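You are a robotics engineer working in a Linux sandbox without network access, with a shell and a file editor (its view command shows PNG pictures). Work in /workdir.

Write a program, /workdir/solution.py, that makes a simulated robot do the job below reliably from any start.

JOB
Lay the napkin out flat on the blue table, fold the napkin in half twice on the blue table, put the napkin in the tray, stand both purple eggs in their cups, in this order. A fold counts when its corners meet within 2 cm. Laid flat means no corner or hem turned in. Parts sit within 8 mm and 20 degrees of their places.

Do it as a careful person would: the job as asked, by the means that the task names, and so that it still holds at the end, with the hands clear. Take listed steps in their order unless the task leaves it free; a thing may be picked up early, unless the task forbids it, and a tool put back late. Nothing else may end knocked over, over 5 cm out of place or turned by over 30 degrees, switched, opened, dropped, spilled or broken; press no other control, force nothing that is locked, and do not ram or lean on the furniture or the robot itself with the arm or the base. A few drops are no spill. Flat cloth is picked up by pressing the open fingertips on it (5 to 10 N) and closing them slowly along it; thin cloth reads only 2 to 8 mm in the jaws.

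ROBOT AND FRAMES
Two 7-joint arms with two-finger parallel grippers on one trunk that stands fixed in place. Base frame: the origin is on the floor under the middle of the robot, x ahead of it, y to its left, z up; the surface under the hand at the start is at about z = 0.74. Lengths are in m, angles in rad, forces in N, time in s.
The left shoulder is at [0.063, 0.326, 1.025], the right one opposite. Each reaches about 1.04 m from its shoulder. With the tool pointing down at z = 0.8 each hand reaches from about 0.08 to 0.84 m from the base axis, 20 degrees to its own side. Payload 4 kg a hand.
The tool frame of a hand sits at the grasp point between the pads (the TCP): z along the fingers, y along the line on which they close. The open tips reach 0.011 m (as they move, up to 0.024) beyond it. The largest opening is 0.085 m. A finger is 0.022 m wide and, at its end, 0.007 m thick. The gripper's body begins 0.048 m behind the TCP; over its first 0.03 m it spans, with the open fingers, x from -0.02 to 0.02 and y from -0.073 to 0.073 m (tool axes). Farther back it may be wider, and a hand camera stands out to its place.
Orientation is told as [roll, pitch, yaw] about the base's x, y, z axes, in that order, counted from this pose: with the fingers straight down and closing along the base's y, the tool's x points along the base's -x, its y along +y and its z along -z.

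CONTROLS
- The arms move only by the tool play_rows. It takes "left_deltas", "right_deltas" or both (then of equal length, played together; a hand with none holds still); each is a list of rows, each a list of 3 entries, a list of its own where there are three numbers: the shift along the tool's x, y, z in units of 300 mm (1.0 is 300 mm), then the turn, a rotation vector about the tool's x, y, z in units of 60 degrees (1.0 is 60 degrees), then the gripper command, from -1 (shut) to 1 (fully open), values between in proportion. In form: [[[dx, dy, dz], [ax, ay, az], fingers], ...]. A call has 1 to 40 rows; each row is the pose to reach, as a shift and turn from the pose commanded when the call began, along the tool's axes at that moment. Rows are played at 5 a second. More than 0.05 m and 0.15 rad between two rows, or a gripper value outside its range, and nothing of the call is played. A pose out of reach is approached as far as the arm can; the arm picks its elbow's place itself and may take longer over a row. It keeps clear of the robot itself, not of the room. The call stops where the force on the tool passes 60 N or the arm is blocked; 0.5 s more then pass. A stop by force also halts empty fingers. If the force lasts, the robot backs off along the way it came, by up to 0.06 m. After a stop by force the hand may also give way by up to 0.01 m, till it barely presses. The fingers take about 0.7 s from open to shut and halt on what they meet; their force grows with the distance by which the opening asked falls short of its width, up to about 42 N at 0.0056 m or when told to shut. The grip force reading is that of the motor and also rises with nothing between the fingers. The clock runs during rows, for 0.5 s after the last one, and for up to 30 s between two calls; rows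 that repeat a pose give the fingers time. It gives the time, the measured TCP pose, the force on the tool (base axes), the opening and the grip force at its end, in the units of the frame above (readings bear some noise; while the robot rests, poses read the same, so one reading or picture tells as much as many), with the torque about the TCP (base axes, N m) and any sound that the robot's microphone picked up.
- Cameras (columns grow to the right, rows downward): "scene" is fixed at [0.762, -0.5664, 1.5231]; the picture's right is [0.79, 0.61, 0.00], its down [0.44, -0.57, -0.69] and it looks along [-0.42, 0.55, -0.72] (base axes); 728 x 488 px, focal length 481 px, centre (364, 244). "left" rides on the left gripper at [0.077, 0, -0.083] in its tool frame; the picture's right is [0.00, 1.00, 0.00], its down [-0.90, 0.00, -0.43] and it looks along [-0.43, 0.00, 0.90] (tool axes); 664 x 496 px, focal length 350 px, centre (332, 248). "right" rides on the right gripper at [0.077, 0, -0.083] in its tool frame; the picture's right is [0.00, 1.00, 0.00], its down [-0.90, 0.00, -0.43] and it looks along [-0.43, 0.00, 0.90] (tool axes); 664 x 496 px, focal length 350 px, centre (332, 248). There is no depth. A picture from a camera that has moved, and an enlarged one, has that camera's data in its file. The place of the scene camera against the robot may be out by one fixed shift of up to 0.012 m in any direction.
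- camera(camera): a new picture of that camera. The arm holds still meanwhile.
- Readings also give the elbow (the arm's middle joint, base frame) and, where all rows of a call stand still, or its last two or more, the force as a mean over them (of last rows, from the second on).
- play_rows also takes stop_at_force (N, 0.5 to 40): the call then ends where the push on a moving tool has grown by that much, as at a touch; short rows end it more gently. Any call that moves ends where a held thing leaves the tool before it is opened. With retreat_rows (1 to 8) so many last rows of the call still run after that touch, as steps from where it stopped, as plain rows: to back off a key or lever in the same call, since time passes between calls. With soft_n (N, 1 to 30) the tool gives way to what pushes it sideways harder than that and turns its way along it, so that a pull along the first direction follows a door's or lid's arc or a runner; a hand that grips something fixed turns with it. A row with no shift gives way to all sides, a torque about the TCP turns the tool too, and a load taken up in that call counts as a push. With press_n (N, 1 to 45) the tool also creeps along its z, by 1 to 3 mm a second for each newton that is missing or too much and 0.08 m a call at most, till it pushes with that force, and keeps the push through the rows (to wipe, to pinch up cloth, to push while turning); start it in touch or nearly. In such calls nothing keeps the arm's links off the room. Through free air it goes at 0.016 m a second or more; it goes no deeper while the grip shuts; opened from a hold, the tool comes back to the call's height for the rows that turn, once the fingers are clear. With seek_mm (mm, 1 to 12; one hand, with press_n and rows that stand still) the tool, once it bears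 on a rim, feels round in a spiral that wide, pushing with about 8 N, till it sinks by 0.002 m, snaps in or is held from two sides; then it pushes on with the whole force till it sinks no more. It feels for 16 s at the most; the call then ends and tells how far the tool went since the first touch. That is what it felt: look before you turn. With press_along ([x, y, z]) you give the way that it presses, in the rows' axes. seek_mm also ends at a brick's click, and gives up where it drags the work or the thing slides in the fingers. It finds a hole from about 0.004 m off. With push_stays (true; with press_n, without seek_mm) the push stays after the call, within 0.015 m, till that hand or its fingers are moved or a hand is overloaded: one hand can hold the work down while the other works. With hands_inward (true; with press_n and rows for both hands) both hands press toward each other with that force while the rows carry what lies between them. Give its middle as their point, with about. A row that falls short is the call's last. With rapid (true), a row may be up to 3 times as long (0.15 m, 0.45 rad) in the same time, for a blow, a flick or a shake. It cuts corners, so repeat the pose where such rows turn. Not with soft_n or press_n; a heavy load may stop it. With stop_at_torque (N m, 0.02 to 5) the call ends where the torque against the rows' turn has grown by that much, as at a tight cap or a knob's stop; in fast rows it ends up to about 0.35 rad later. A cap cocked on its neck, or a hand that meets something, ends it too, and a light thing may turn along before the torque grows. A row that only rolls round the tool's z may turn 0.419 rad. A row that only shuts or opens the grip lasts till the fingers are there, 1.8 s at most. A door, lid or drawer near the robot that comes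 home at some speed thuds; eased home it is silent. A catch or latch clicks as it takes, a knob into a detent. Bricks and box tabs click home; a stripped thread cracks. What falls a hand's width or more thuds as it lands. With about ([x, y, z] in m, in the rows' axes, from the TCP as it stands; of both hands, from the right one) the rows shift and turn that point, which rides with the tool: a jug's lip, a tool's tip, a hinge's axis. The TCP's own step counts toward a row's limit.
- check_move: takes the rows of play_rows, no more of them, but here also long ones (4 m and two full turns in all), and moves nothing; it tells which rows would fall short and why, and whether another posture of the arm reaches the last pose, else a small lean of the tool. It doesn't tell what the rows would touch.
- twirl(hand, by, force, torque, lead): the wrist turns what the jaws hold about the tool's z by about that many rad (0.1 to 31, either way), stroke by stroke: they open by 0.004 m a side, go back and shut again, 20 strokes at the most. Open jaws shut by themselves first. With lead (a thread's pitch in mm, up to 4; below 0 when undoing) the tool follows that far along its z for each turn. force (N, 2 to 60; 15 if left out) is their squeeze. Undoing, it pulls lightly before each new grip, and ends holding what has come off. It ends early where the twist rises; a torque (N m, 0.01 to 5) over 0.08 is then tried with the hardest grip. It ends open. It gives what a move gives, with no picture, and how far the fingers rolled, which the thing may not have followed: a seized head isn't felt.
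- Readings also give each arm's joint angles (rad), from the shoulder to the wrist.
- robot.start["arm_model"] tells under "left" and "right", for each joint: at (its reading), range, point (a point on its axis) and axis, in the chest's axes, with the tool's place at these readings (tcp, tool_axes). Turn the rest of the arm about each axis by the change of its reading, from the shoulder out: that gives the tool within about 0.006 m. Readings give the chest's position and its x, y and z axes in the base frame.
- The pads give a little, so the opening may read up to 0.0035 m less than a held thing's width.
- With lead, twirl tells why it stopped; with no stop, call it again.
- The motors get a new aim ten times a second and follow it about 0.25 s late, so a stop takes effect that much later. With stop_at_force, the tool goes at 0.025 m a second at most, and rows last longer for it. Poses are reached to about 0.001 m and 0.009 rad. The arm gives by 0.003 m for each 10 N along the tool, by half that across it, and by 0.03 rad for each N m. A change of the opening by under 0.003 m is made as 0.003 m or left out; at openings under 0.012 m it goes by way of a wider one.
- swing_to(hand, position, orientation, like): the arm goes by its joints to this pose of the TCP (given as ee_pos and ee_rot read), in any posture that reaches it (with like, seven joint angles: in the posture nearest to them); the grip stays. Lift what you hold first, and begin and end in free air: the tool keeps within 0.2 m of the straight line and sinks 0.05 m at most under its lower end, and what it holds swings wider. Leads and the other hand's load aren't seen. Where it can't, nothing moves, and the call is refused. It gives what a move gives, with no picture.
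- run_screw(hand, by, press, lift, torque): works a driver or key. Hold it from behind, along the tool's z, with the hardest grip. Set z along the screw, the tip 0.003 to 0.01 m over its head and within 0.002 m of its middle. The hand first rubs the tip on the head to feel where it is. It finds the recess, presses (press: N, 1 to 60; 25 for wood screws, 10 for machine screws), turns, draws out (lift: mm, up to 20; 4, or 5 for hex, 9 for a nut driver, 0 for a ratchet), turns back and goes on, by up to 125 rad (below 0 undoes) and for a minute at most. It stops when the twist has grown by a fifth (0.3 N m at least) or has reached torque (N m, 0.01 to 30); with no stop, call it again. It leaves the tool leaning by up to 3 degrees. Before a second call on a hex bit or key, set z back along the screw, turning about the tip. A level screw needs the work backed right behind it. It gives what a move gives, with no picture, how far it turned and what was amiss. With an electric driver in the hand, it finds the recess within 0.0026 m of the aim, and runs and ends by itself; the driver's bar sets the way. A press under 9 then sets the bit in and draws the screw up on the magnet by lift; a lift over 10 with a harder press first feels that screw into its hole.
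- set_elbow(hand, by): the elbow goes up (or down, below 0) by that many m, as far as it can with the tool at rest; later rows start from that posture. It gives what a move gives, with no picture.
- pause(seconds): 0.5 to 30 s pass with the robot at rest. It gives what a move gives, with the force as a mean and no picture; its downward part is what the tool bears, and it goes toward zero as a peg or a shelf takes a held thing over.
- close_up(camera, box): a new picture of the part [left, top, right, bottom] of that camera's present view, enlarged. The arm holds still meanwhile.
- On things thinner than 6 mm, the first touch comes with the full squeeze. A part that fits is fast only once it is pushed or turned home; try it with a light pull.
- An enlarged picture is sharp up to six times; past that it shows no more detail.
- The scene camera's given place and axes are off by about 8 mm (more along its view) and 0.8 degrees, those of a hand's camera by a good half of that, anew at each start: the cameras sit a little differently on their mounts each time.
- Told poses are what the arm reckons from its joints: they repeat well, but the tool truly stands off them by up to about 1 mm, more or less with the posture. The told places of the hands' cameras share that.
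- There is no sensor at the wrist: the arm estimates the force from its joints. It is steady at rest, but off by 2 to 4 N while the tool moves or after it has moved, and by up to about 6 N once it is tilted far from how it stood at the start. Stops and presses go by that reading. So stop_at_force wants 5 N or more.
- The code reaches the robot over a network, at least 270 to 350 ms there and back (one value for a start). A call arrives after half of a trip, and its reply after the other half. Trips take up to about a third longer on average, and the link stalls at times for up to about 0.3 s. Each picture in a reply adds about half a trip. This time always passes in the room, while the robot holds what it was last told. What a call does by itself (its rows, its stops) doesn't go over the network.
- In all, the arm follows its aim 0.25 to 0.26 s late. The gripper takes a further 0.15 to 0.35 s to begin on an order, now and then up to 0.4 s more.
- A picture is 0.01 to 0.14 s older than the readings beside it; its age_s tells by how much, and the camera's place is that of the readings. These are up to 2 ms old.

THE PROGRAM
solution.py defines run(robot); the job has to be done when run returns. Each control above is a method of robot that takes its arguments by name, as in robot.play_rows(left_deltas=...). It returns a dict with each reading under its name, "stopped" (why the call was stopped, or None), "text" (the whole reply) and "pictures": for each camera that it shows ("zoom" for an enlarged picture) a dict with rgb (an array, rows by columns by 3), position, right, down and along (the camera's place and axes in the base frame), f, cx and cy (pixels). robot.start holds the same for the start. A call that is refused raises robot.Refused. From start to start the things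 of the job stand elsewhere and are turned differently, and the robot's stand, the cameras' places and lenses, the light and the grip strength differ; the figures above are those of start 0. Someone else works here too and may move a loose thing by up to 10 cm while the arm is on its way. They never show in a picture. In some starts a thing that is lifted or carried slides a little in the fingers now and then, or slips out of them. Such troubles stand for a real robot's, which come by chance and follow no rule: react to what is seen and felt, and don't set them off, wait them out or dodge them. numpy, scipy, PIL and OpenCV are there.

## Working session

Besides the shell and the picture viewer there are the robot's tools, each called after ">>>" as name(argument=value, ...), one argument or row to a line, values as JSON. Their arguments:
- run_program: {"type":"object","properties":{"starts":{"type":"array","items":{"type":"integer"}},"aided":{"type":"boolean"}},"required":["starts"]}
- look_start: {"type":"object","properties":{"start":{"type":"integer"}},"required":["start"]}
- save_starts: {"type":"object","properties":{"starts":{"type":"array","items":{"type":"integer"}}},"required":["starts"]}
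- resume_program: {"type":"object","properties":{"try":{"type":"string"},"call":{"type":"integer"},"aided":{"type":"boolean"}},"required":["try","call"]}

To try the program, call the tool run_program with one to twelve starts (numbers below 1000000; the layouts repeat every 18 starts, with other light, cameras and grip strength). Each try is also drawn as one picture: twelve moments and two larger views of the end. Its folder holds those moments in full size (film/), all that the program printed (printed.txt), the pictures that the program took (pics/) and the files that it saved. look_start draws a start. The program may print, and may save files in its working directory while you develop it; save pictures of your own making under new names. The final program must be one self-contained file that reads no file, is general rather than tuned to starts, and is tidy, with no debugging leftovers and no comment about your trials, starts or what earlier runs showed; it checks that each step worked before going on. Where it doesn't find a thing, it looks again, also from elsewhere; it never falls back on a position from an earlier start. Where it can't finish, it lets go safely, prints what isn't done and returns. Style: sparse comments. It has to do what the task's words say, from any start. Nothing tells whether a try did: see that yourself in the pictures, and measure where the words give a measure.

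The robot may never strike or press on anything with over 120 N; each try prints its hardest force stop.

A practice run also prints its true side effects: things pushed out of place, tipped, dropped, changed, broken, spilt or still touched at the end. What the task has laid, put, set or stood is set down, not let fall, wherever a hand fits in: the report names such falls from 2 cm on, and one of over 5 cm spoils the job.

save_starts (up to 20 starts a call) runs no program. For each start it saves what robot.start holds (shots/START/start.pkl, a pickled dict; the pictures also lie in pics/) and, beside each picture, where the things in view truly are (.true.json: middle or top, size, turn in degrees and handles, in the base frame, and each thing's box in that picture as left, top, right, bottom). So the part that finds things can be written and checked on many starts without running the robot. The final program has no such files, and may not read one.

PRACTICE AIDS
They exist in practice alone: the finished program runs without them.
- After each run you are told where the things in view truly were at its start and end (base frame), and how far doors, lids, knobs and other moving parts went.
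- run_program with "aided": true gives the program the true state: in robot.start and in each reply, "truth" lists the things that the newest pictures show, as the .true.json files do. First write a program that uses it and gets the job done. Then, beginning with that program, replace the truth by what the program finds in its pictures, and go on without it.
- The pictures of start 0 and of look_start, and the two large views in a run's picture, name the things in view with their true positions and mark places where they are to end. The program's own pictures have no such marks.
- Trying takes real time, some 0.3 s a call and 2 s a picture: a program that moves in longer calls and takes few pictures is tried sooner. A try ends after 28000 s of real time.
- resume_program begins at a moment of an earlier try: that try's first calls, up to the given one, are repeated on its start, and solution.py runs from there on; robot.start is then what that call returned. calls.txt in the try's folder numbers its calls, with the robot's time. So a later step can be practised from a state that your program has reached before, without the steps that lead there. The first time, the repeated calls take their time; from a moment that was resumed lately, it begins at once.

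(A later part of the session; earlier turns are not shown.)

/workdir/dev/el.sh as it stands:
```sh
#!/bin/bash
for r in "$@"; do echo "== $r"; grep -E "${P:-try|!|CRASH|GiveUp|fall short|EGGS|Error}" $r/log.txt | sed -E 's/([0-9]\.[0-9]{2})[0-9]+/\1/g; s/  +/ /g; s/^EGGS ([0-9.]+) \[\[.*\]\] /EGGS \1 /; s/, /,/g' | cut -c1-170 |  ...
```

>>> run_program(
  starts=[0,1,3,5,7,8,9,10,11,13,15,16],
  aided=true,
)

```text
start 0: the program ran to its end; ended at 125 s after 64 calls; force stops 0; side effects: none; picture: runs/041_start0/film.png
truly, at the start (base frame, m): napkin middle [0.569, 0.157, 0.756], its own corners [[0.532, 0.149, 0.741], [0.465, 0.186, 0.754], [0.565, 0.277, 0.741], [0.7, 0.075, 0.741]], 31% lying open; blue table top [0.597, 0.298, 0.74], turned 90.0 degrees; breakfast tray top [0.452, -0.18, 0.745], turned -90.0 degrees; purple egg middle [0.382, -0.395, 0.775], turned 90.0 degrees; purple egg middle [0.45, -0.395, 0.775], turned 90.0 degrees; tray middle [0.452, -0.18, 0.75], turned -90.0 degrees; double egg cup middle [0.575, -0.18, 0.76], turned 90.0 degrees; drying stand middle [0.416, -0.395, 0.747], turned 180.0 degrees; green iced cake middle [0.417, 0.5, 0.752], turned -175.0 degrees
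truly, at the end (base frame, m): napkin middle [0.569, 0.157, 0.756], its own corners [[0.532, 0.149, 0.741], [0.465, 0.186, 0.754], [0.565, 0.277, 0.741], [0.7, 0.075, 0.741]], 31% lying open; blue table top [0.597, 0.298, 0.74], turned 90.0 degrees; breakfast tray top [0.452, -0.18, 0.745], turned -90.0 degrees; purple egg middle [0.575, -0.212, 0.79], turned 45.0 degrees; purple egg middle [0.576, -0.144, 0.79], turned 90.0 degrees; double egg cup middle [0.575, -0.18, 0.76], turned 90.0 degrees; tray middle [0.452, -0.18, 0.75], turned -90.0 degrees; green iced cake middle [0.417, 0.5, 0.752], turned -175.0 degrees; pink cake box right side middle [0.45, 0.592, 0.741], turned to 0.0 degrees (shut 90.0, open 0.0); pink cake box right front ear middle [0.36, 0.592, 0.741], turned to -0.0 degrees (shut 90.0, open 0.0); pink cake box right back ear middle [0.538, 0.592, 0.741], turned to 0.0 degrees (shut 90.0, open 0.0); pink cake box middle [0.45, 0.7, 0.741], turned -90.0 degrees; pink cake box front wall middle [0.362, 0.7, 0.741], turned to -0.0 degrees (shut 90.0, open 0.0); pink cake box wall top middle [0.337, 0.7, 0.741], turned to -0.0 degrees (shut 90.0, open 0.0); pink cake box inner wall middle [0.312, 0.7, 0.741], turned to 0.0 degrees (shut 90.0, open 0.0); drying stand middle [0.416, -0.393, 0.747], turned 180.0 degrees
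truly, parts that move: pink cake box right side turns from 90 (shut) to 0 (open) degrees: 0 at the start, 0 to 0 on the way, 0 at the end; pink cake box right front ear turns from 90 (shut) to 0 (open) degrees: -0 at the start, -0 to -0 on the way, -0 at the end; pink cake box right back ear turns from 90 (shut) to 0 (open) degrees: 0 at the start, 0 to 0 on the way, 0 at the end; pink cake box front wall turns from 90 (shut) to 0 (open) degrees: -0 at the start, -0 to -0 on the way, -0 at the end; pink cake box wall top turns from 90 (shut) to 0 (open) degrees: -0 at the start, -0 to -0 on the way, -0 at the end; pink cake box inner wall turns from 90 (shut) to 0 (open) degrees: 0 at the start, 0 to 0 on the way, 0 at the end; pink cake box back wall turns from 90 (shut) to 0 (open) degrees: -0 at the start, -0 to -0 on the way, -0 at the end; pink cake box right lid wing turns from 90 (shut) to 0 (open) degrees: 0 at the start, 0 to 0 on the way, 0 at the end

start 1: the program ran to its end; ended at 445 s after 209 calls; force stops 0; side effects: none; picture: runs/041_start1/film.png
truly, at the start (base frame, m): napkin middle [0.592, 0.152, 0.757], its own corners [[0.576, 0.114, 0.741], [0.488, 0.175, 0.751], [0.522, 0.257, 0.741], [0.732, 0.102, 0.741]], 31% lying open; blue table top [0.597, 0.248, 0.74], turned 90.0 degrees; breakfast tray top [0.452, -0.23, 0.745], turned -90.0 degrees; purple egg middle [0.346, -0.41, 0.761], turned 173.0 degrees; purple egg middle [0.666, -0.392, 0.761], turned 59.0 degrees; tray middle [0.452, -0.23, 0.75], turned -90.0 degrees; double egg cup middle [0.575, -0.23, 0.76], turned 90.0 degrees; drying stand middle [0.487, -0.415, 0.747], turned -180.0 degrees
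truly, at the end (base frame, m): napkin middle [0.592, 0.152, 0.757], its own corners [[0.576, 0.114, 0.741], [0.488, 0.175, 0.751], [0.522, 0.257, 0.741], [0.732, 0.102, 0.741]], 31% lying open; blue table top [0.597, 0.248, 0.74], turned 90.0 degrees; breakfast tray top [0.452, -0.23, 0.745], turned -90.0 degrees; purple egg middle [0.575, -0.197, 0.79], turned -58.0 degrees; purple egg middle [0.575, -0.265, 0.79], turned -75.0 degrees; double egg cup middle [0.575, -0.23, 0.76], turned 90.0 degrees; tray middle [0.452, -0.23, 0.75], turned -90.0 degrees; green iced cake middle [0.417, 0.45, 0.752], turned -175.0 degrees; pink cake box right side middle [0.45, 0.542, 0.741], turned to 0.0 degrees (shut 90.0, open 0.0); drying stand middle [0.487, -0.415, 0.747], turned -180.0 degrees; pink cake box right back ear middle [0.538, 0.542, 0.741], turned to 0.0 degrees (shut 90.0, open 0.0); pink cake box middle [0.45, 0.65, 0.741], turned -90.0 degrees; pink cake box back wall middle [0.538, 0.65, 0.741], turned to -0.0 degrees (shut 90.0, open 0.0); pink cake box right lid wing middle [0.624, 0.552, 0.741], turned to 0.0 degrees (shut 90.0, open 0.0); pink cake box lid middle [0.621, 0.65, 0.741], turned to -0.0 degrees (shut 90.0, open 0.0); pink cake box left side middle [0.45, 0.758, 0.741], turned to 0.0 degrees (shut 90.0, open 0.0)
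truly, parts that move: pink cake box right side turns from 90 (shut) to 0 (open) degrees: 0 at the start, 0 to 0 on the way, 0 at the end; pink cake box right back ear turns from 90 (shut) to 0 (open) degrees: 0 at the start, 0 to 0 on the way, 0 at the end; pink cake box right front ear turns from 90 (shut) to 0 (open) degrees: -0 at the start, -0 to -0 on the way, -0 at the end; pink cake box front wall turns from 90 (shut) to 0 (open) degrees: -0 at the start, -0 to -0 on the way, -0 at the end; pink cake box wall top turns from 90 (shut) to 0 (open) degrees: -0 at the start, -0 to -0 on the way, -0 at the end; pink cake box inner wall turns from 90 (shut) to 0 (open) degrees: 0 at the start, 0 to 0 on the way, 0 at the end; pink cake box back wall turns from 90 (shut) to 0 (open) degrees: -0 at the start, -0 to -0 on the way, -0 at the end; pink cake box right lid wing turns from 90 (shut) to 0 (open) degrees: 0 at the start, 0 to 0 on the way, 0 at the end

start 3: the program ran to its end; ended at 202 s after 98 calls; force stops 0; side effects: none; picture: runs/041_start3/film.png
truly, at the start (base frame, m): napkin middle [0.646, 0.212, 0.756], its own corners [[0.609, 0.199, 0.741], [0.552, 0.261, 0.751], [0.631, 0.321, 0.741], [0.769, 0.108, 0.742]], 32% lying open; blue table top [0.697, 0.348, 0.74], turned 90.0 degrees; breakfast tray top [0.552, -0.13, 0.745], turned -90.0 degrees; purple egg middle [0.442, -0.31, 0.761], turned -150.0 degrees; purple egg middle [0.77, -0.296, 0.761], turned 133.0 degrees; tray middle [0.552, -0.13, 0.75], turned -90.0 degrees; green iced cake middle [0.517, 0.55, 0.752], turned -175.0 degrees; drying stand middle [0.587, -0.315, 0.747], turned -180.0 degrees; double egg cup middle [0.675, -0.13, 0.76], turned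 90.0 degrees; pink cake box right side middle [0.55, 0.642, 0.741], turned to 0.0 degrees (shut 90.0, open 0.0); pink cake box right front ear middle [0.46, 0.642, 0.741], turned to -0.0 degrees (shut 90.0, open 0.0); pink cake box right back ear middle [0.638, 0.642, 0.741], turned to 0.0 degrees (shut 90.0, open 0.0); pink cake box right lid wing middle [0.724, 0.652, 0.741], turned to 0.0 degrees (shut 90.0, open 0.0)
truly, at the end (base frame, m): napkin middle [0.646, 0.212, 0.756], its own corners [[0.609, 0.199, 0.741], [0.552, 0.261, 0.751], [0.631, 0.321, 0.741], [0.769, 0.108, 0.742]], 32% lying open; blue table top [0.697, 0.348, 0.74], turned 90.0 degrees; breakfast tray top [0.552, -0.13, 0.745], turned -90.0 degrees; purple egg middle [0.675, -0.164, 0.79], turned 127.0 degrees; purple egg middle [0.675, -0.095, 0.79], turned -91.0 degrees; double egg cup middle [0.675, -0.13, 0.76], turned 90.0 degrees; tray middle [0.552, -0.13, 0.75], turned -90.0 degrees; pink cake box right front ear middle [0.46, 0.642, 0.741], turned to -0.0 degrees (shut 90.0, open 0.0); green iced cake middle [0.517, 0.55, 0.752], turned -175.0 degrees; drying stand middle [0.587, -0.315, 0.747], turned -180.0 degrees; pink cake box right side middle [0.55, 0.642, 0.741], turned to 0.0 degrees (shut 90.0, open 0.0); pink cake box inner wall middle [0.413, 0.75, 0.741], turned to 0.0 degrees (shut 90.0, open 0.0); pink cake box wall top middle [0.437, 0.75, 0.741], turned to -0.0 degrees (shut 90.0, open 0.0); pink cake box front wall middle [0.462, 0.75, 0.741], turned to -0.0 degrees (shut 90.0, open 0.0); pink cake box middle [0.55, 0.75, 0.741], turned -90.0 degrees; pink cake box right back ear middle [0.638, 0.642, 0.741], turned to 0.0 degrees (shut 90.0, open 0.0)
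truly, parts that move: pink cake box right side turns from 90 (shut) to 0 (open) degrees: 0 at the start, 0 to 0 on the way, 0 at the end; pink cake box right front ear turns from 90 (shut) to 0 (open) degrees: -0 at the start, -0 to -0 on the way, -0 at the end; pink cake box right back ear turns from 90 (shut) to 0 (open) degrees: 0 at the start, 0 to 0 on the way, 0 at the end; pink cake box right lid wing turns from 90 (shut) to 0 (open) degrees: 0 at the start, 0 to 0 on the way, 0 at the end; pink cake box inner wall turns from 90 (shut) to 0 (open) degrees: 0 at the start, 0 to 0 on the way, 0 at the end; pink cake box wall top turns from 90 (shut) to 0 (open) degrees: -0 at the start, -0 to -0 on the way, -0 at the end; pink cake box front wall turns from 90 (shut) to 0 (open) degrees: -0 at the start, -0 to -0 on the way, -0 at the end; pink cake box back wall turns from 90 (shut) to 0 (open) degrees: -0 at the start, -0 to -0 on the way, -0 at the end

start 5: the program ran to its end; ended at 174 s after 88 calls; force stops 0; side effects: none; picture: runs/041_start5/film.png
truly, at the start (base frame, m): napkin middle [0.564, 0.33, 0.757], its own corners [[0.537, 0.293, 0.741], [0.465, 0.333, 0.766], [0.503, 0.449, 0.741], [0.707, 0.273, 0.741]], 32% lying open; blue table top [0.597, 0.348, 0.74], turned 90.0 degrees; breakfast tray top [0.452, -0.13, 0.745], turned -90.0 degrees; purple egg middle [0.4, -0.347, 0.761], turned -173.0 degrees; purple egg middle [0.607, -0.322, 0.775], turned 83.0 degrees; tray middle [0.452, -0.13, 0.75], turned -90.0 degrees; double egg cup middle [0.575, -0.13, 0.76], turned 90.0 degrees; drying stand middle [0.573, -0.318, 0.747], turned 173.0 degrees; green iced cake middle [0.417, 0.55, 0.752], turned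 -175.0 degrees
truly, at the end (base frame, m): napkin middle [0.564, 0.33, 0.757], its own corners [[0.537, 0.293, 0.741], [0.465, 0.333, 0.766], [0.503, 0.449, 0.741], [0.707, 0.273, 0.741]], 32% lying open; blue table top [0.597, 0.348, 0.74], turned 90.0 degrees; breakfast tray top [0.452, -0.13, 0.745], turned -90.0 degrees; purple egg middle [0.575, -0.164, 0.79], turned -56.0 degrees; purple egg middle [0.574, -0.095, 0.79], turned 80.0 degrees; double egg cup middle [0.575, -0.13, 0.76], turned 90.0 degrees; tray middle [0.452, -0.13, 0.75], turned -90.0 degrees; green iced cake middle [0.417, 0.55, 0.752], turned -175.0 degrees; drying stand middle [0.572, -0.317, 0.747], turned 173.0 degrees; pink cake box right back ear middle [0.538, 0.642, 0.741], turned to 0.0 degrees (shut 90.0, open 0.0); pink cake box middle [0.45, 0.75, 0.741], turned -90.0 degrees; pink cake box front wall middle [0.362, 0.75, 0.741], turned to -0.0 degrees (shut 90.0, open 0.0); pink cake box inner wall middle [0.313, 0.75, 0.741], turned to 0.0 degrees (shut 90.0, open 0.0); pink cake box back wall middle [0.539, 0.75, 0.741], turned to -0.0 degrees (shut 90.0, open 0.0); pink cake box right lid wing middle [0.624, 0.652, 0.741], turned to 0.0 degrees (shut 90.0, open 0.0); pink cake box lid middle [0.622, 0.75, 0.741], turned to -0.0 degrees (shut 90.0, open 0.0)
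truly, parts that move: pink cake box right side turns from 90 (shut) to 0 (open) degrees: 0 at the start, 0 to 0 on the way, 0 at the end; pink cake box right front ear turns from 90 (shut) to 0 (open) degrees: -0 at the start, -0 to -0 on the way, -0 at the end; pink cake box right back ear turns from 90 (shut) to 0 (open) degrees: 0 at the start, 0 to 0 on the way, 0 at the end; pink cake box front wall turns from 90 (shut) to 0 (open) degrees: -0 at the start, -0 to -0 on the way, -0 at the end; pink cake box wall top turns from 90 (shut) to 0 (open) degrees: -0 at the start, -0 to -0 on the way, -0 at the end; pink cake box inner wall turns from 90 (shut) to 0 (open) degrees: 0 at the start, 0 to 0 on the way, 0 at the end; pink cake box back wall turns from 90 (shut) to 0 (open) degrees: -0 at the start, -0 to -0 on the way, -0 at the end; pink cake box right lid wing turns from 90 (shut) to 0 (open) degrees: 0 at the start, 0 to 0 on the way, 0 at the end

start 7: the program ran to its end; ended at 167 s after 84 calls; force stops 0; side effects: none; picture: runs/041_start7/film.png
truly, at the start (base frame, m): napkin middle [0.612, 0.094, 0.756], its own corners [[0.587, 0.067, 0.741], [0.505, 0.114, 0.745], [0.572, 0.199, 0.743], [0.76, 0.044, 0.741]], 32% lying open; blue table top [0.647, 0.248, 0.74], turned 90.0 degrees; breakfast tray top [0.502, -0.23, 0.745], turned -90.0 degrees; purple egg middle [0.47, -0.421, 0.761], turned -141.0 degrees; purple egg middle [0.656, -0.428, 0.775], turned 85.0 degrees; tray middle [0.502, -0.23, 0.75], turned -90.0 degrees; double egg cup middle [0.625, -0.23, 0.76], turned 90.0 degrees; drying stand middle [0.622, -0.425, 0.747], turned 175.0 degrees
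truly, at the end (base frame, m): napkin middle [0.612, 0.094, 0.756], its own corners [[0.587, 0.067, 0.741], [0.505, 0.114, 0.745], [0.572, 0.199, 0.743], [0.76, 0.044, 0.741]], 32% lying open; blue table top [0.647, 0.248, 0.74], turned 90.0 degrees; breakfast tray top [0.502, -0.23, 0.745], turned -90.0 degrees; purple egg middle [0.626, -0.197, 0.79], turned -76.0 degrees; purple egg middle [0.626, -0.264, 0.79], turned 130.0 degrees; double egg cup middle [0.625, -0.23, 0.76], turned 90.0 degrees; tray middle [0.502, -0.23, 0.75], turned -90.0 degrees; green iced cake middle [0.467, 0.45, 0.752], turned -175.0 degrees; pink cake box right front ear middle [0.41, 0.542, 0.741], turned to -0.0 degrees (shut 90.0, open 0.0); pink cake box right side middle [0.5, 0.542, 0.741], turned to 0.0 degrees (shut 90.0, open 0.0); drying stand middle [0.622, -0.426, 0.747], turned 175.0 degrees; pink cake box front wall middle [0.412, 0.65, 0.741], turned to -0.0 degrees (shut 90.0, open 0.0); pink cake box wall top middle [0.387, 0.65, 0.741], turned to -0.0 degrees (shut 90.0, open 0.0); pink cake box inner wall middle [0.362, 0.65, 0.741], turned to 0.0 degrees (shut 90.0, open 0.0); pink cake box right back ear middle [0.588, 0.542, 0.741], turned to 0.0 degrees (shut 90.0, open 0.0); pink cake box middle [0.5, 0.65, 0.741], turned -90.0 degrees
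truly, parts that move: pink cake box right front ear turns from 90 (shut) to 0 (open) degrees: -0 at the start, -0 to -0 on the way, -0 at the end; pink cake box right side turns from 90 (shut) to 0 (open) degrees: 0 at the start, 0 to 0 on the way, 0 at the end; pink cake box right back ear turns from 90 (shut) to 0 (open) degrees: 0 at the start, 0 to 0 on the way, 0 at the end; pink cake box front wall turns from 90 (shut) to 0 (open) degrees: -0 at the start, -0 to -0 on the way, -0 at the end; pink cake box wall top turns from 90 (shut) to 0 (open) degrees: -0 at the start, -0 to -0 on the way, -0 at the end; pink cake box inner wall turns from 90 (shut) to 0 (open) degrees: 0 at the start, 0 to 0 on the way, 0 at the end; pink cake box back wall turns from 90 (shut) to 0 (open) degrees: -0 at the start, -0 to -0 on the way, -0 at the end; pink cake box right lid wing turns from 90 (shut) to 0 (open) degrees: 0 at the start, 0 to 0 on the way, 0 at the end

start 8: the program ran to its end; ended at 189 s after 92 calls; force stops 0; side effects: none; picture: runs/041_start8/film.png
truly, at the start (base frame, m): napkin middle [0.644, 0.104, 0.758], its own corners [[0.614, 0.079, 0.741], [0.556, 0.111, 0.785], [0.623, 0.203, 0.741], [0.796, 0.065, 0.741]], 34% lying open; blue table top [0.647, 0.198, 0.74], turned 90.0 degrees; breakfast tray top [0.502, -0.28, 0.745], turned -90.0 degrees; purple egg middle [0.443, -0.467, 0.775], turned 90.0 degrees; purple egg middle [0.778, -0.415, 0.761], turned 90.0 degrees; green iced cake middle [0.467, 0.4, 0.752], turned -175.0 degrees; drying stand middle [0.477, -0.467, 0.747], turned -180.0 degrees
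truly, at the end (base frame, m): napkin middle [0.644, 0.104, 0.758], its own corners [[0.614, 0.079, 0.741], [0.556, 0.111, 0.785], [0.623, 0.203, 0.741], [0.796, 0.065, 0.741]], 34% lying open; blue table top [0.647, 0.198, 0.74], turned 90.0 degrees; breakfast tray top [0.502, -0.28, 0.745], turned -90.0 degrees; purple egg middle [0.626, -0.245, 0.79], turned 45.0 degrees; purple egg middle [0.625, -0.315, 0.79], turned -105.0 degrees; double egg cup middle [0.625, -0.28, 0.76], turned 90.0 degrees; tray middle [0.502, -0.28, 0.75], turned -90.0 degrees; green iced cake middle [0.467, 0.4, 0.752], turned -175.0 degrees; pink cake box right side middle [0.5, 0.492, 0.741], turned to 0.0 degrees (shut 90.0, open 0.0); drying stand middle [0.477, -0.467, 0.747], turned 180.0 degrees; pink cake box right back ear middle [0.588, 0.492, 0.741], turned to 0.0 degrees (shut 90.0, open 0.0); pink cake box middle [0.5, 0.6, 0.741], turned -90.0 degrees; pink cake box back wall middle [0.588, 0.6, 0.741], turned to -0.0 degrees (shut 90.0, open 0.0); pink cake box right lid wing middle [0.674, 0.502, 0.741], turned to 0.0 degrees (shut 90.0, open 0.0); pink cake box left side middle [0.5, 0.708, 0.741], turned to 0.0 degrees (shut 90.0, open 0.0); pink cake box lid middle [0.671, 0.6, 0.741], turned to -0.0 degrees (shut 90.0, open 0.0)
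truly, parts that move: pink cake box right front ear turns from 90 (shut) to 0 (open) degrees: -0 at the start, -0 to -0 on the way, -0 at the end; pink cake box right side turns from 90 (shut) to 0 (open) degrees: 0 at the start, 0 to 0 on the way, 0 at the end; pink cake box right back ear turns from 90 (shut) to 0 (open) degrees: 0 at the start, 0 to 0 on the way, 0 at the end; pink cake box right lid wing turns from 90 (shut) to 0 (open) degrees: 0 at the start, 0 to 0 on the way, 0 at the end; pink cake box front wall turns from 90 (shut) to 0 (open) degrees: -0 at the start, -0 to -0 on the way, -0 at the end; pink cake box wall top turns from 90 (shut) to 0 (open) degrees: -0 at the start, -0 to -0 on the way, -0 at the end; pink cake box inner wall turns from 90 (shut) to 0 (open) degrees: 0 at the start, 0 to 0 on the way, 0 at the end; pink cake box back wall turns from 90 (shut) to 0 (open) degrees: -0 at the start, -0 to -0 on the way, -0 at the end

start 9: the program ran to its end; ended at 605 s after 302 calls; force stops 0; side effects: none; picture: runs/041_start9/film.png
truly, at the start (base frame, m): napkin middle [0.484, 0.236, 0.755], its own corners [[0.448, 0.221, 0.741], [0.393, 0.289, 0.745], [0.506, 0.329, 0.741], [0.594, 0.114, 0.741]], 32% lying open; blue table top [0.547, 0.398, 0.74], turned 90.0 degrees; breakfast tray top [0.402, -0.08, 0.745], turned -90.0 degrees; purple egg middle [0.264, -0.277, 0.761], turned 26.0 degrees; purple egg middle [0.595, -0.292, 0.761], turned 42.0 degrees; double egg cup middle [0.525, -0.08, 0.76], turned 90.0 degrees; tray middle [0.402, -0.08, 0.75], turned -90.0 degrees; drying stand middle [0.437, -0.265, 0.747], turned -180.0 degrees; green iced cake middle [0.367, 0.6, 0.752], turned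 -175.0 degrees
truly, at the end (base frame, m): napkin middle [0.484, 0.236, 0.755], its own corners [[0.448, 0.221, 0.741], [0.393, 0.289, 0.745], [0.506, 0.329, 0.741], [0.594, 0.114, 0.741]], 32% lying open; blue table top [0.547, 0.398, 0.74], turned 90.0 degrees; breakfast tray top [0.402, -0.08, 0.745], turned -90.0 degrees; purple egg middle [0.525, -0.047, 0.79], turned -69.0 degrees; purple egg middle [0.647, -0.26, 0.761], turned 22.0 degrees; double egg cup middle [0.525, -0.08, 0.76], turned 90.0 degrees; drying stand middle [0.437, -0.265, 0.747], turned -180.0 degrees; green iced cake middle [0.367, 0.6, 0.752], turned -175.0 degrees; pink cake box right side middle [0.4, 0.692, 0.741], turned to 0.0 degrees (shut 90.0, open 0.0); pink cake box right back ear middle [0.488, 0.692, 0.741], turned to 0.0 degrees (shut 90.0, open 0.0); pink cake box right front ear middle [0.31, 0.692, 0.741], turned to -0.0 degrees (shut 90.0, open 0.0); pink cake box middle [0.4, 0.8, 0.741], turned -90.0 degrees; pink cake box right lid wing middle [0.574, 0.702, 0.741], turned to 0.0 degrees (shut 90.0, open 0.0); pink cake box back wall middle [0.489, 0.8, 0.741], turned to -0.0 degrees (shut 90.0, open 0.0); tray middle [0.402, -0.08, 0.75], turned -90.0 degrees; pink cake box front wall middle [0.312, 0.8, 0.741], turned to -0.0 degrees (shut 90.0, open 0.0)
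truly, parts that move: pink cake box right side turns from 90 (shut) to 0 (open) degrees: 0 at the start, 0 to 0 on the way, 0 at the end; pink cake box right back ear turns from 90 (shut) to 0 (open) degrees: 0 at the start, 0 to 0 on the way, 0 at the end; pink cake box right front ear turns from 90 (shut) to 0 (open) degrees: -0 at the start, -0 to -0 on the way, -0 at the end; pink cake box right lid wing turns from 90 (shut) to 0 (open) degrees: 0 at the start, 0 to 0 on the way, 0 at the end; pink cake box back wall turns from 90 (shut) to 0 (open) degrees: -0 at the start, -0 to -0 on the way, -0 at the end; pink cake box front wall turns from 90 (shut) to 0 (open) degrees: -0 at the start, -0 to -0 on the way, -0 at the end; pink cake box lid turns from 90 (shut) to 0 (open) degrees: -0 at the start, -0 to -0 on the way, -0 at the end; pink cake box left side turns from 90 (shut) to 0 (open) degrees: 0 at the start, 0 to 0 on the way, 0 at the end

start 10: the program ran to its end; ended at 191 s after 92 calls; force stops 0; side effects: none; picture: runs/041_start10/film.png
truly, at the start (base frame, m): napkin middle [0.544, 0.262, 0.756], its own corners [[0.505, 0.252, 0.741], [0.444, 0.294, 0.748], [0.549, 0.364, 0.741], [0.69, 0.181, 0.743]], 33% lying open; blue table top [0.547, 0.348, 0.74], turned 90.0 degrees; breakfast tray top [0.402, -0.13, 0.745], turned -90.0 degrees; purple egg middle [0.353, -0.31, 0.775], turned 70.0 degrees; purple egg middle [0.65, -0.268, 0.761], turned 25.0 degrees; double egg cup middle [0.525, -0.13, 0.76], turned 90.0 degrees; tray middle [0.402, -0.13, 0.75], turned -90.0 degrees; drying stand middle [0.385, -0.322, 0.747], turned 160.0 degrees; green iced cake middle [0.367, 0.55, 0.752], turned -175.0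 degrees
truly, at the end (base frame, m): napkin middle [0.544, 0.262, 0.756], its own corners [[0.505, 0.252, 0.741], [0.444, 0.294, 0.748], [0.549, 0.364, 0.741], [0.69, 0.181, 0.743]], 33% lying open; blue table top [0.547, 0.348, 0.74], turned 90.0 degrees; breakfast tray top [0.402, -0.13, 0.745], turned -90.0 degrees; purple egg middle [0.525, -0.095, 0.79], turned 70.0 degrees; purple egg middle [0.524, -0.164, 0.79], turned -54.0 degrees; double egg cup middle [0.525, -0.13, 0.76], turned 90.0 degrees; tray middle [0.402, -0.13, 0.75], turned -90.0 degrees; green iced cake middle [0.367, 0.55, 0.752], turned -175.0 degrees; pink cake box right side middle [0.4, 0.642, 0.741], turned to 0.0 degrees (shut 90.0, open 0.0); pink cake box right back ear middle [0.488, 0.642, 0.741], turned to 0.0 degrees (shut 90.0, open 0.0); drying stand middle [0.385, -0.322, 0.747], turned 160.0 degrees; pink cake box right lid wing middle [0.574, 0.652, 0.741], turned to 0.0 degrees (shut 90.0, open 0.0); pink cake box back wall middle [0.488, 0.75, 0.741], turned to -0.0 degrees (shut 90.0, open 0.0); pink cake box lid middle [0.571, 0.75, 0.741], turned to -0.0 degrees (shut 90.0, open 0.0); pink cake box lid flap middle [0.65, 0.75, 0.741], turned to 0.0 degrees (shut 90.0, open 0.0); leaflet middle [0.79, 0.75, 0.873], turned -90.0 degrees
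truly, parts that move: pink cake box right side turns from 90 (shut) to 0 (open) degrees: 0 at the start, 0 to 0 on the way, 0 at the end; pink cake box right back ear turns from 90 (shut) to 0 (open) degrees: 0 at the start, 0 to 0 on the way, 0 at the end; pink cake box right lid wing turns from 90 (shut) to 0 (open) degrees: 0 at the start, 0 to 0 on the way, 0 at the end; pink cake box back wall turns from 90 (shut) to 0 (open) degrees: -0 at the start, -0 to -0 on the way, -0 at the end; pink cake box lid turns from 90 (shut) to 0 (open) degrees: -0 at the start, -0 to -0 on the way, -0 at the end; pink cake box lid flap turns from 90 (shut) to 0 (open) degrees: 0 at the start, 0 to 0 on the way, 0 at the end

start 11: the program ran to its end; ended at 182 s after 88 calls; force stops 0; side effects: none; picture: runs/041_start11/film.png
truly, at the start (base frame, m): napkin middle [0.651, 0.239, 0.758], its own corners [[0.611, 0.213, 0.74], [0.546, 0.241, 0.747], [0.625, 0.327, 0.741], [0.813, 0.186, 0.741]], 35% lying open; breakfast tray top [0.502, -0.18, 0.745], turned -90.0 degrees; purple egg middle [0.714, -0.316, 0.761], turned 108.0 degrees; purple egg middle [0.354, -0.361, 0.761], turned -4.0 degrees; tray middle [0.502, -0.18, 0.75], turned -90.0 degrees; double egg cup middle [0.625, -0.18, 0.76], turned 90.0 degrees; drying stand middle [0.537, -0.365, 0.747], turned -180.0 degrees; green iced cake middle [0.467, 0.5, 0.752], turned -175.0 degrees
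truly, at the end (base frame, m): napkin middle [0.651, 0.239, 0.758], its own corners [[0.611, 0.213, 0.74], [0.546, 0.241, 0.747], [0.625, 0.327, 0.741], [0.813, 0.186, 0.741]], 35% lying open; breakfast tray top [0.502, -0.18, 0.745], turned -90.0 degrees; purple egg middle [0.625, -0.215, 0.79], turned -93.0 degrees; purple egg middle [0.624, -0.147, 0.79], turned -104.0 degrees; double egg cup middle [0.625, -0.18, 0.76], turned 90.0 degrees; tray middle [0.502, -0.18, 0.75], turned -90.0 degrees; green iced cake middle [0.467, 0.5, 0.752], turned -175.0 degrees; pink cake box right front ear middle [0.41, 0.592, 0.741], turned to -0.0 degrees (shut 90.0, open 0.0); pink cake box right side middle [0.5, 0.592, 0.741], turned to 0.0 degrees (shut 90.0, open 0.0); drying stand middle [0.537, -0.365, 0.747], turned -180.0 degrees; pink cake box right back ear middle [0.588, 0.592, 0.741], turned to 0.0 degrees (shut 90.0, open 0.0); pink cake box middle [0.5, 0.7, 0.741], turned -90.0 degrees; pink cake box back wall middle [0.588, 0.7, 0.741], turned to -0.0 degrees (shut 90.0, open 0.0); pink cake box right lid wing middle [0.674, 0.602, 0.741], turned to 0.0 degrees (shut 90.0, open 0.0); pink cake box lid middle [0.671, 0.7, 0.741], turned to -0.0 degrees (shut 90.0, open 0.0)
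truly, parts that move: pink cake box right front ear turns from 90 (shut) to 0 (open) degrees: -0 at the start, -0 to -0 on the way, -0 at the end; pink cake box right side turns from 90 (shut) to 0 (open) degrees: 0 at the start, 0 to 0 on the way, 0 at the end; pink cake box right back ear turns from 90 (shut) to 0 (open) degrees: 0 at the start, 0 to 0 on the way, 0 at the end; pink cake box back wall turns from 90 (shut) to 0 (open) degrees: -0 at the start, -0 to -0 on the way, -0 at the end; pink cake box right lid wing turns from 90 (shut) to 0 (open) degrees: 0 at the start, 0 to 0 on the way, 0 at the end; pink cake box lid turns from 90 (shut) to 0 (open) degrees: -0 at the start, -0 to -0 on the way, -0 at the end

start 13: the program ran to its end; ended at 169 s after 84 calls; force stops 0; side effects: none; picture: runs/041_start13/film.png
truly, at the start (base frame, m): napkin middle [0.632, 0.196, 0.759], its own corners [[0.617, 0.162, 0.74], [0.539, 0.171, 0.757], [0.574, 0.299, 0.741], [0.743, 0.216, 0.741]], 29% lying open; blue table top [0.647, 0.298, 0.74], turned 90.0 degrees; breakfast tray top [0.502, -0.18, 0.745], turned -90.0 degrees; purple egg middle [0.402, -0.371, 0.761], turned -127.0 degrees; purple egg middle [0.586, -0.406, 0.775], turned 89.0 degrees; tray middle [0.502, -0.18, 0.75], turned -90.0 degrees; double egg cup middle [0.625, -0.18, 0.76], turned 90.0 degrees; drying stand middle [0.552, -0.405, 0.747], turned 179.0 degrees; green iced cake middle [0.467, 0.5, 0.752], turned -175.0 degrees
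truly, at the end (base frame, m): napkin middle [0.632, 0.196, 0.759], its own corners [[0.617, 0.162, 0.74], [0.539, 0.171, 0.757], [0.574, 0.299, 0.741], [0.743, 0.216, 0.741]], 29% lying open; blue table top [0.647, 0.298, 0.74], turned 90.0 degrees; breakfast tray top [0.502, -0.18, 0.745], turned -90.0 degrees; purple egg middle [0.625, -0.214, 0.79], turned -102.0 degrees; purple egg middle [0.626, -0.147, 0.79], turned 89.0 degrees; double egg cup middle [0.625, -0.18, 0.76], turned 90.0 degrees; tray middle [0.502, -0.18, 0.75], turned -90.0 degrees; green iced cake middle [0.467, 0.5, 0.752], turned -175.0 degrees; pink cake box right front ear middle [0.41, 0.592, 0.741], turned to -0.0 degrees (shut 90.0, open 0.0); pink cake box right side middle [0.5, 0.592, 0.741], turned to 0.0 degrees (shut 90.0, open 0.0); pink cake box front wall middle [0.412, 0.7, 0.741], turned to -0.0 degrees (shut 90.0, open 0.0); drying stand middle [0.552, -0.406, 0.747], turned 178.0 degrees; pink cake box right back ear middle [0.588, 0.592, 0.741], turned to 0.0 degrees (shut 90.0, open 0.0); pink cake box middle [0.5, 0.7, 0.741], turned -90.0 degrees; pink cake box back wall middle [0.589, 0.7, 0.741], turned to -0.0 degrees (shut 90.0, open 0.0); pink cake box right lid wing middle [0.674, 0.602, 0.741], turned to 0.0 degrees (shut 90.0, open 0.0)
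truly, parts that move: pink cake box right front ear turns from 90 (shut) to 0 (open) degrees: -0 at the start, -0 to -0 on the way, -0 at the end; pink cake box right side turns from 90 (shut) to 0 (open) degrees: 0 at the start, 0 to 0 on the way, 0 at the end; pink cake box front wall turns from 90 (shut) to 0 (open) degrees: -0 at the start, -0 to -0 on the way, -0 at the end; pink cake box right back ear turns from 90 (shut) to 0 (open) degrees: 0 at the start, 0 to 0 on the way, 0 at the end; pink cake box back wall turns from 90 (shut) to 0 (open) degrees: -0 at the start, -0 to -0 on the way, -0 at the end; pink cake box right lid wing turns from 90 (shut) to 0 (open) degrees: 0 at the start, 0 to 0 on the way, 0 at the end; pink cake box lid turns from 90 (shut) to 0 (open) degrees: -0 at the start, -0 to -0 on the way, -0 at the end

start 15: the program ran to its end; ended at 317 s after 162 calls; force stops 0; side effects: none; picture: runs/041_start15/film.png
truly, at the start (base frame, m): napkin middle [0.662, 0.328, 0.759], its own corners [[0.63, 0.313, 0.741], [0.563, 0.351, 0.741], [0.654, 0.423, 0.741], [0.798, 0.253, 0.741]], 28% lying open; blue table top [0.697, 0.398, 0.74], turned 90.0 degrees; breakfast tray top [0.552, -0.08, 0.745], turned -90.0 degrees; purple egg middle [0.423, -0.273, 0.761], turned 0.0 degrees; purple egg middle [0.777, -0.271, 0.761], turned 17.0 degrees; tray middle [0.552, -0.08, 0.75], turned -90.0 degrees; green iced cake middle [0.517, 0.6, 0.752], turned -175.0 degrees; double egg cup middle [0.675, -0.08, 0.76], turned 90.0 degrees; drying stand middle [0.587, -0.265, 0.747], turned -180.0 degrees; pink cake box right front ear middle [0.46, 0.692, 0.741], turned to -0.0 degrees (shut 90.0, open 0.0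); pink cake box right side middle [0.55, 0.692, 0.741], turned to 0.0 degrees (shut 90.0, open 0.0)
truly, at the end (base frame, m): napkin middle [0.662, 0.328, 0.759], its own corners [[0.63, 0.313, 0.741], [0.563, 0.351, 0.741], [0.654, 0.423, 0.741], [0.798, 0.253, 0.741]], 28% lying open; breakfast tray top [0.552, -0.08, 0.745], turned -90.0 degrees; purple egg middle [0.679, -0.06, 0.79], turned -77.0 degrees; purple egg middle [0.681, -0.129, 0.79], turned -80.0 degrees; double egg cup middle [0.68, -0.094, 0.76], turned 92.0 degrees; tray middle [0.552, -0.08, 0.75], turned -90.0 degrees; drying stand middle [0.587, -0.265, 0.747], turned -180.0 degrees; pink cake box right front ear middle [0.46, 0.692, 0.741], turned to -0.0 degrees (shut 90.0, open 0.0); green iced cake middle [0.517, 0.6, 0.752], turned -175.0 degrees; pink cake box right side middle [0.55, 0.692, 0.741], turned to 0.0 degrees (shut 90.0, open 0.0); pink cake box inner wall middle [0.413, 0.8, 0.741], turned to 0.0 degrees (shut 90.0, open 0.0); pink cake box wall top middle [0.437, 0.8, 0.741], turned to -0.0 degrees (shut 90.0, open 0.0); pink cake box front wall middle [0.462, 0.8, 0.741], turned to -0.0 degrees (shut 90.0, open 0.0); pink cake box middle [0.55, 0.8, 0.741], turned -90.0 degrees; pink cake box right back ear middle [0.638, 0.692, 0.741], turned to 0.0 degrees (shut 90.0, open 0.0); pink cake box left front ear middle [0.46, 0.908, 0.741], turned to -0.0 degrees (shut 90.0, open 0.0)
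truly, parts that move: pink cake box right front ear turns from 90 (shut) to 0 (open) degrees: -0 at the start, -0 to -0 on the way, -0 at the end; pink cake box right side turns from 90 (shut) to 0 (open) degrees: 0 at the start, 0 to 0 on the way, 0 at the end; pink cake box inner wall turns from 90 (shut) to 0 (open) degrees: 0 at the start, 0 to 0 on the way, 0 at the end; pink cake box wall top turns from 90 (shut) to 0 (open) degrees: -0 at the start, -0 to -0 on the way, -0 at the end; pink cake box front wall turns from 90 (shut) to 0 (open) degrees: -0 at the start, -0 to -0 on the way, -0 at the end; pink cake box right back ear turns from 90 (shut) to 0 (open) degrees: 0 at the start, 0 to 0 on the way, 0 at the end; pink cake box back wall turns from 90 (shut) to 0 (open) degrees: -0 at the start, -0 to -0 on the way, -0 at the end; pink cake box left side turns from 90 (shut) to 0 (open) degrees: 0 at the start, 0 to 0 on the way, 0 at the end

start 16: the program ran to its end; ended at 179 s after 90 calls; force stops 0; side effects: none; picture: runs/041_start16/film.png
truly, at the start (base frame, m): napkin middle [0.508, 0.108, 0.756], its own corners [[0.49, 0.077, 0.74], [0.428, 0.056, 0.745], [0.402, 0.193, 0.741], [0.671, 0.116, 0.742]], 36% lying open; blue table top [0.547, 0.198, 0.74], turned 90.0 degrees; breakfast tray top [0.402, -0.28, 0.745], turned -90.0 degrees; purple egg middle [0.355, -0.54, 0.761], turned -165.0 degrees; purple egg middle [0.527, -0.501, 0.775], turned 89.0 degrees; double egg cup middle [0.525, -0.28, 0.76], turned 90.0 degrees; tray middle [0.402, -0.28, 0.75], turned -90.0 degrees; drying stand middle [0.493, -0.5, 0.747], turned 179.0 degrees; green iced cake middle [0.367, 0.4, 0.752], turned -175.0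 degrees
truly, at the end (base frame, m): napkin middle [0.508, 0.108, 0.756], its own corners [[0.49, 0.077, 0.74], [0.428, 0.056, 0.745], [0.402, 0.193, 0.741], [0.671, 0.116, 0.742]], 36% lying open; blue table top [0.547, 0.198, 0.74], turned 90.0 degrees; breakfast tray top [0.402, -0.28, 0.745], turned -90.0 degrees; purple egg middle [0.524, -0.315, 0.79], turned -81.0 degrees; purple egg middle [0.525, -0.246, 0.79], turned 89.0 degrees; double egg cup middle [0.525, -0.28, 0.76], turned 90.0 degrees; tray middle [0.402, -0.28, 0.75], turned -90.0 degrees; green iced cake middle [0.367, 0.4, 0.752], turned -175.0 degrees; pink cake box right side middle [0.4, 0.492, 0.741], turned to 0.0 degrees (shut 90.0, open 0.0); pink cake box right back ear middle [0.488, 0.492, 0.741], turned to 0.0 degrees (shut 90.0, open 0.0); pink cake box right front ear middle [0.31, 0.492, 0.741], turned to -0.0 degrees (shut 90.0, open 0.0); drying stand middle [0.493, -0.501, 0.747], turned 179.0 degrees; pink cake box middle [0.4, 0.6, 0.741], turned -90.0 degrees; pink cake box right lid wing middle [0.574, 0.502, 0.741], turned to 0.0 degrees (shut 90.0, open 0.0); pink cake box back wall middle [0.488, 0.6, 0.741], turned to -0.0 degrees (shut 90.0, open 0.0); pink cake box front wall middle [0.312, 0.6, 0.741], turned to -0.0 degrees (shut 90.0, open 0.0)
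truly, parts that move: pink cake box right back ear turns from 90 (shut) to 0 (open) degrees: 0 at the start, 0 to 0 on the way, 0 at the end; pink cake box right side turns from 90 (shut) to 0 (open) degrees: 0 at the start, 0 to 0 on the way, 0 at the end; pink cake box right front ear turns from 90 (shut) to 0 (open) degrees: -0 at the start, -0 to -0 on the way, -0 at the end; pink cake box right lid wing turns from 90 (shut) to 0 (open) degrees: 0 at the start, 0 to 0 on the way, 0 at the end; pink cake box back wall turns from 90 (shut) to 0 (open) degrees: -0 at the start, -0 to -0 on the way, -0 at the end; pink cake box front wall turns from 90 (shut) to 0 (open) degrees: -0 at the start, -0 to -0 on the way, -0 at the end; pink cake box wall top turns from 90 (shut) to 0 (open) degrees: -0 at the start, -0 to -0 on the way, -0 at the end; pink cake box lid turns from 90 (shut) to 0 (open) degrees: -0 at the start, -0 to -0 on the way, -0 at the end
```

```bash
cd /workdir/runs; P='!|CRASH|GiveUp|fall short|EGGS|Error' N=9 ../dev/el.sh 041_*
```

```text
== 041_start0
EGGS 22.4 [None,None] [([0.38,-0.39,0.77],90.0,0),([0.45,-0.39,0.77],90.0,0)]
EGGS 61.0 [None,0] [([0.38,-0.39,0.77],91.0,0),([0.57,-0.14,0.79],90.0,0)]
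EGGS 108.3 [1,0] [([0.57,-0.21,0.79],45.0,0),([0.57,-0.14,0.79],90.0,0)]
== 041_start1
EGGS 23.8 [None,None] [([0.34,-0.41,0.76],173.0,90),([0.66,-0.39,0.76],59.0,90)]
EGGS 68.7 [None,None] [([0.67,-0.28,0.76],67.0,101),([0.66,-0.39,0.76],59.0,90)]
EGGS 109.7 [None,None] [([0.72,-0.23,0.76],90.0,101),([0.66,-0.39,0.76],59.0,90)]
EGGS 151.8 [None,None] [([0.72,-0.23,0.76],90.0,101),([0.73,-0.38,0.76],70.0,101)]
EGGS 195.3 [None,None] [([0.69,-0.26,0.76],-158.0,101),([0.73,-0.38,0.76],70.0,101)]
EGGS 235.6 [None,None] [([0.69,-0.2,0.76],-158.0,101),([0.73,-0.38,0.76],70.0,101)]
EGGS 279.1 [None,None] [([0.69,-0.24,0.76],-158.0,101),([0.73,-0.38,0.76],70.0,101)]
EGGS 329.6 [None,None] [([0.70,-0.29,0.76],36.0,96),([0.73,-0.38,0.76],70.0,101)]
EGGS 371.9 [0,None] [([0.57,-0.19,0.79],-58.0,0),([0.73,-0.38,0.76],70.0,101)]
== 041_start10
EGGS 23.6 [None,None] [([0.35,-0.31,0.77],70.0,0),([0.65,-0.26,0.76],25.0,90)]
EGGS 66.2 [0,None] [([0.52,-0.09,0.79],70.0,0),([0.65,-0.26,0.76],25.0,90)]
EGGS 116.6 [0,None] [([0.52,-0.09,0.79],70.0,0),([0.64,-0.27,0.76],25.0,90)]
EGGS 173.7 [1,0] [([0.52,-0.09,0.79],70.0,0),([0.52,-0.16,0.79],-54.0,0)]
== 041_start11
EGGS 24.3 [None,None] [([0.71,-0.31,0.76],108.0,90),([0.35,-0.36,0.76],-4.0,90)]
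EGGS 70.9 [None,None] [([0.71,-0.31,0.76],108.0,90),([0.72,-0.23,0.76],-138.0,90)]
EGGS 110.2 [0,None] [([0.71,-0.31,0.76],108.0,90),([0.62,-0.14,0.79],-104.0,1)]
EGGS 164.2 [0,1] [([0.62,-0.21,0.79],-93.0,0),([0.62,-0.14,0.79],-104.0,1)]
== 041_start13
EGGS 24.9 [None,None] [([0.40,-0.37,0.76],-127.0,90),([0.58,-0.40,0.77],89.0,0)]
EGGS 67.4 [None,None] [([0.72,-0.31,0.76],-136.0,90),([0.58,-0.40,0.77],89.0,0)]
EGGS 104.7 [0,None] [([0.72,-0.31,0.76],-136.0,90),([0.62,-0.14,0.79],89.0,1)]
EGGS 152.9 [1,0] [([0.62,-0.21,0.79],-102.0,0),([0.62,-0.14,0.79],89.0,1)]
== 041_start15
EGGS 22.6 [None,None] [([0.42,-0.27,0.76],0.0,90),([0.77,-0.27,0.76],17.0,90)]
EGGS 74.8 [None,None] [([0.77,-0.17,0.76],46.0,90),([0.77,-0.27,0.76],17.0,90)]
EGGS 114.4 [0,None] [([0.67,-0.04,0.79],-77.0,10),([0.77,-0.27,0.76],17.0,90)]
EGGS 168.3 [0,None] [([0.67,-0.04,0.79],-77.0,10),([0.71,-0.26,0.76],67.0,101)]
 ! 194.3 stopped in row 3 (right hand): the force on the tool changed by as much as was asked; the commanded pose now lies on the row's line,as far along as the tool got
EGGS 208.3 [0,None] [([0.67,-0.06,0.79],-76.0,11),([0.71,-0.26,0.76],67.0,101)]
EGGS 263.5 [0,1] [([0.67,-0.06,0.79],-76.0,11),([0.68,-0.12,0.79],-80.0,1)]
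EGGS 300.4 [0,1] [([0.67,-0.06,0.79],-77.0,0),([0.68,-0.12,0.79],-80.0,0)]
== 041_start16
EGGS 25.0 [None,None] [([0.35,-0.54,0.76],-165.0,90),([0.52,-0.50,0.77],89.0,0)]
EGGS 66.5 [None,0] [([0.35,-0.54,0.76],-165.0,90),([0.52,-0.24,0.79],89.0,0)]
EGGS 115.5 [0,None] [([0.62,-0.49,0.76],179.0,90),([0.52,-0.24,0.79],89.0,0)]
EGGS 163.3 [1,0] [([0.52,-0.31,0.79],-81.0,0),([0.52,-0.24,0.79],89.0,0)]
== 041_start3
EGGS 24.1 [None,None] [([0.44,-0.31,0.76],-150.0,90),([0.77,-0.29,0.76],133.0,90)]
EGGS 77.6 [None,0] [([0.44,-0.31,0.76],-150.0,90),([0.67,-0.09,0.79],-91.0,0)]
EGGS 132.7 [0,None] [([0.70,-0.32,0.76],-156.0,101),([0.67,-0.09,0.79],-91.0,0)]
EGGS 184.3 [1,0] [([0.67,-0.16,0.79],127.0,0),([0.67,-0.09,0.79],-91.0,0)]
== 041_start5
EGGS 23.0 [None,None] [([0.4,-0.34,0.76],-173.0,90),([0.60,-0.32,0.77],83.0,0)]
EGGS 65.1 [None,None] [([0.69,-0.19,0.76],45.0,90),([0.60,-0.32,0.77],83.0,0)]
EGGS 104.5 [0,None] [([0.69,-0.19,0.76],45.0,90),([0.57,-0.09,0.79],80.0,0)]
EGGS 156.3 [0,1] [([0.57,-0.16,0.79],-56.0,0),([0.57,-0.09,0.79],80.0,0)]
== 041_start7
EGGS 23.6 [None,None] [([0.47,-0.42,0.76],-141.0,90),([0.65,-0.42,0.77],85.0,0)]
EGGS 63.4 [None,None] [([0.73,-0.33,0.76],69.0,101),([0.65,-0.42,0.77],85.0,0)]
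EGGS 104.4 [0,None] [([0.62,-0.19,0.79],-76.0,1),([0.65,-0.42,0.77],85.0,0)]
EGGS 151.2 [0,1] [([0.62,-0.19,0.79],-76.0,1),([0.62,-0.26,0.79],130.0,0)]
== 041_start8
EGGS 21.8 [None,None] [([0.44,-0.46,0.77],90.0,0),([0.77,-0.41,0.76],90.0,90)]
EGGS 63.0 [0,None] [([0.62,-0.24,0.79],45.0,0),([0.77,-0.41,0.76],90.0,90)]
EGGS 113.5 [0,None] [([0.62,-0.24,0.79],45.0,0),([0.72,-0.47,0.76],154.0,101)]
EGGS 170.2 [1,0] [([0.62,-0.24,0.79],45.0,0),([0.62,-0.31,0.79],-105.0,1)]
== 041_start9
EGGS 25.9 [None,None] [([0.26,-0.27,0.76],26.0,90),([0.59,-0.29,0.76],42.0,90)]
EGGS 70.8 [None,None] [([0.64,-0.20,0.76],142.0,96),([0.59,-0.29,0.76],42.0,90)]
EGGS 111.8 [0,None] [([0.52,-0.04,0.79],-69.0,1),([0.59,-0.29,0.76],42.0,90)]
EGGS 163.7 [0,None] [([0.52,-0.04,0.79],-69.0,1),([0.63,-0.25,0.76],48.0,95)]
EGGS 212.1 [0,None] [([0.52,-0.04,0.79],-69.0,1),([0.62,-0.25,0.76],98.0,97)]
EGGS 262.7 [0,None] [([0.52,-0.04,0.79],-69.0,1),([0.63,-0.25,0.76],68.0,101)]
EGGS 312.1 [0,None] [([0.52,-0.04,0.79],-69.0,1),([0.63,-0.25,0.76],36.0,96)]
EGGS 362.4 [0,None] [([0.52,-0.04,0.79],-69.0,1),([0.64,-0.25,0.76],39.0,101)]
EGGS 412.4 [0,None] [([0.52,-0.04,0.79],-69.0,1),([0.64,-0.25,0.76],40.0,101)]
```

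```bash
cd /workdir/runs; grep -nE "try|grip|set|!|joints|swing" 041_start15/log.txt | sed -n '9,24p' | sed -E 's/([0-9]\.[0-9]{3})[0-9]+/\1/g; s/, /,/g' | cut -c1-190; grep -E "^[0-9]+ (19[0-9]|18[5-9])" 041_start15/calls.txt; grep -h joints 041_*/log.txt | awk '{gsub(/[\[\],]/,""); print $4,$5,$7,$8,$12}' | sort -n | awk 'NR%6==0'; grep -c swing 041_*/log.txt | tr '\n' ' '
```

```text
17:  try [0.783,-0.176,0.756] 2.371 [-0.628,0.609] [0.674,-0.041,0.784] 1.585 [0.010,-0.699] 0.804
20:  grip 93.8 0.041 15.3 [0.646,1.211,0.223,1.07,0.892,0.874,-1.958]
21:  set 100.2 0.041 [-2.0,-0.1,0.1] [-0.171,1.187,-0.695,1.112,-0.077,0.869,-1.616]
22:  joints right [-0.262,1.091,-0.709,1.11,-0.103,0.997,-1.595] [0.417,-0.432,1.223]
27:  try [0.779,-0.270,0.754] 3.441 [-0.299,-0.024] [0.713,-0.270,0.754] 5.105 [0.052,-0.295] 0.804
30:  grip 141.1 0.042 18.8 [-0.227,1.154,-0.752,1.1,0.913,0.878,-0.29]
31:  set 148.9 0.041 [1.2,-0.6,-1.4] [-0.368,1.381,-1.194,0.812,0.873,1.381,1.627]
32:  joints right [-0.365,1.288,-1.204,0.698,0.813,1.529,1.686] [0.432,-0.481,1.148]
33:swing right 162.9 [-0.297,0.248,-0.492,1.614,0.119,1.309,-0.211] None
38:  try [0.717,-0.273,0.757] 1.961 [-0.409,0.994] [0.675,-0.108,0.784] 1.568 [-0.001,-0.7] 0.804
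41:   ! 194.3 stopped in row 3 (right hand): the force on the tool changed by as much as was asked; the commanded pose now lies on the row's line,as far along as the tool got
42:  joints right [0.745,1.244,0.223,0.976,0.815,1.358,-2.185] [0.357,-0.063,1.159]
43:swing right 202.6 [-0.122,0.321,-0.609,1.543,0.187,1.34,-0.504] None
48:  try [0.717,-0.273,0.756] 1.955 [-0.380,0.939] [0.680,-0.121,0.784] 1.562 [-0.005,-0.7] 0.804
51:  grip 238.3 0.041 18.5 [0.583,1.278,0.152,1.031,0.92,1.223,-2.225]
52:  set 244.8 0.041 [-1.9,-0.1,-0.5] [-0.332,1.204,-0.759,1.134,-0.007,0.92,-1.574]
91 185.3 s check_move
92 189.7 s play_rows
93 190.0 s close_up
94 191.7 s play_rows
95 194.3 s play_rows
96 195.9 s play_rows
-0.916 -2.419 -0.59 1.229 1.277
0.25 -0.447 0.112 1.314 1.4331
0.257 -0.494 0.126 1.318 1.433
0.859 -0.417 0.234 1.438 1.3022
0.97 -0.607 -0.211 1.103 1.2659
1.016 -0.946 0.803 1.288 1.2509
1.04 -0.122 0.106 1.34 1.2389
1.086 -0.873 0.764 1.372 1.2251
1.114 -0.871 0.082 1.199 1.2151
1.185 -1.136 0.354 1.031 1.189
041_start0/log.txt:2 041_start1/log.txt:4 041_start10/log.txt:3 041_start11/log.txt:3 041_start13/log.txt:2 041_start15/log.txt:6 041_start16/log.txt:2 041_start3/log.txt:3 041_start5/log.txt:4 041_start7/log.txt:2 041_start8/log.txt:3 041_start9/log.txt:2 
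```

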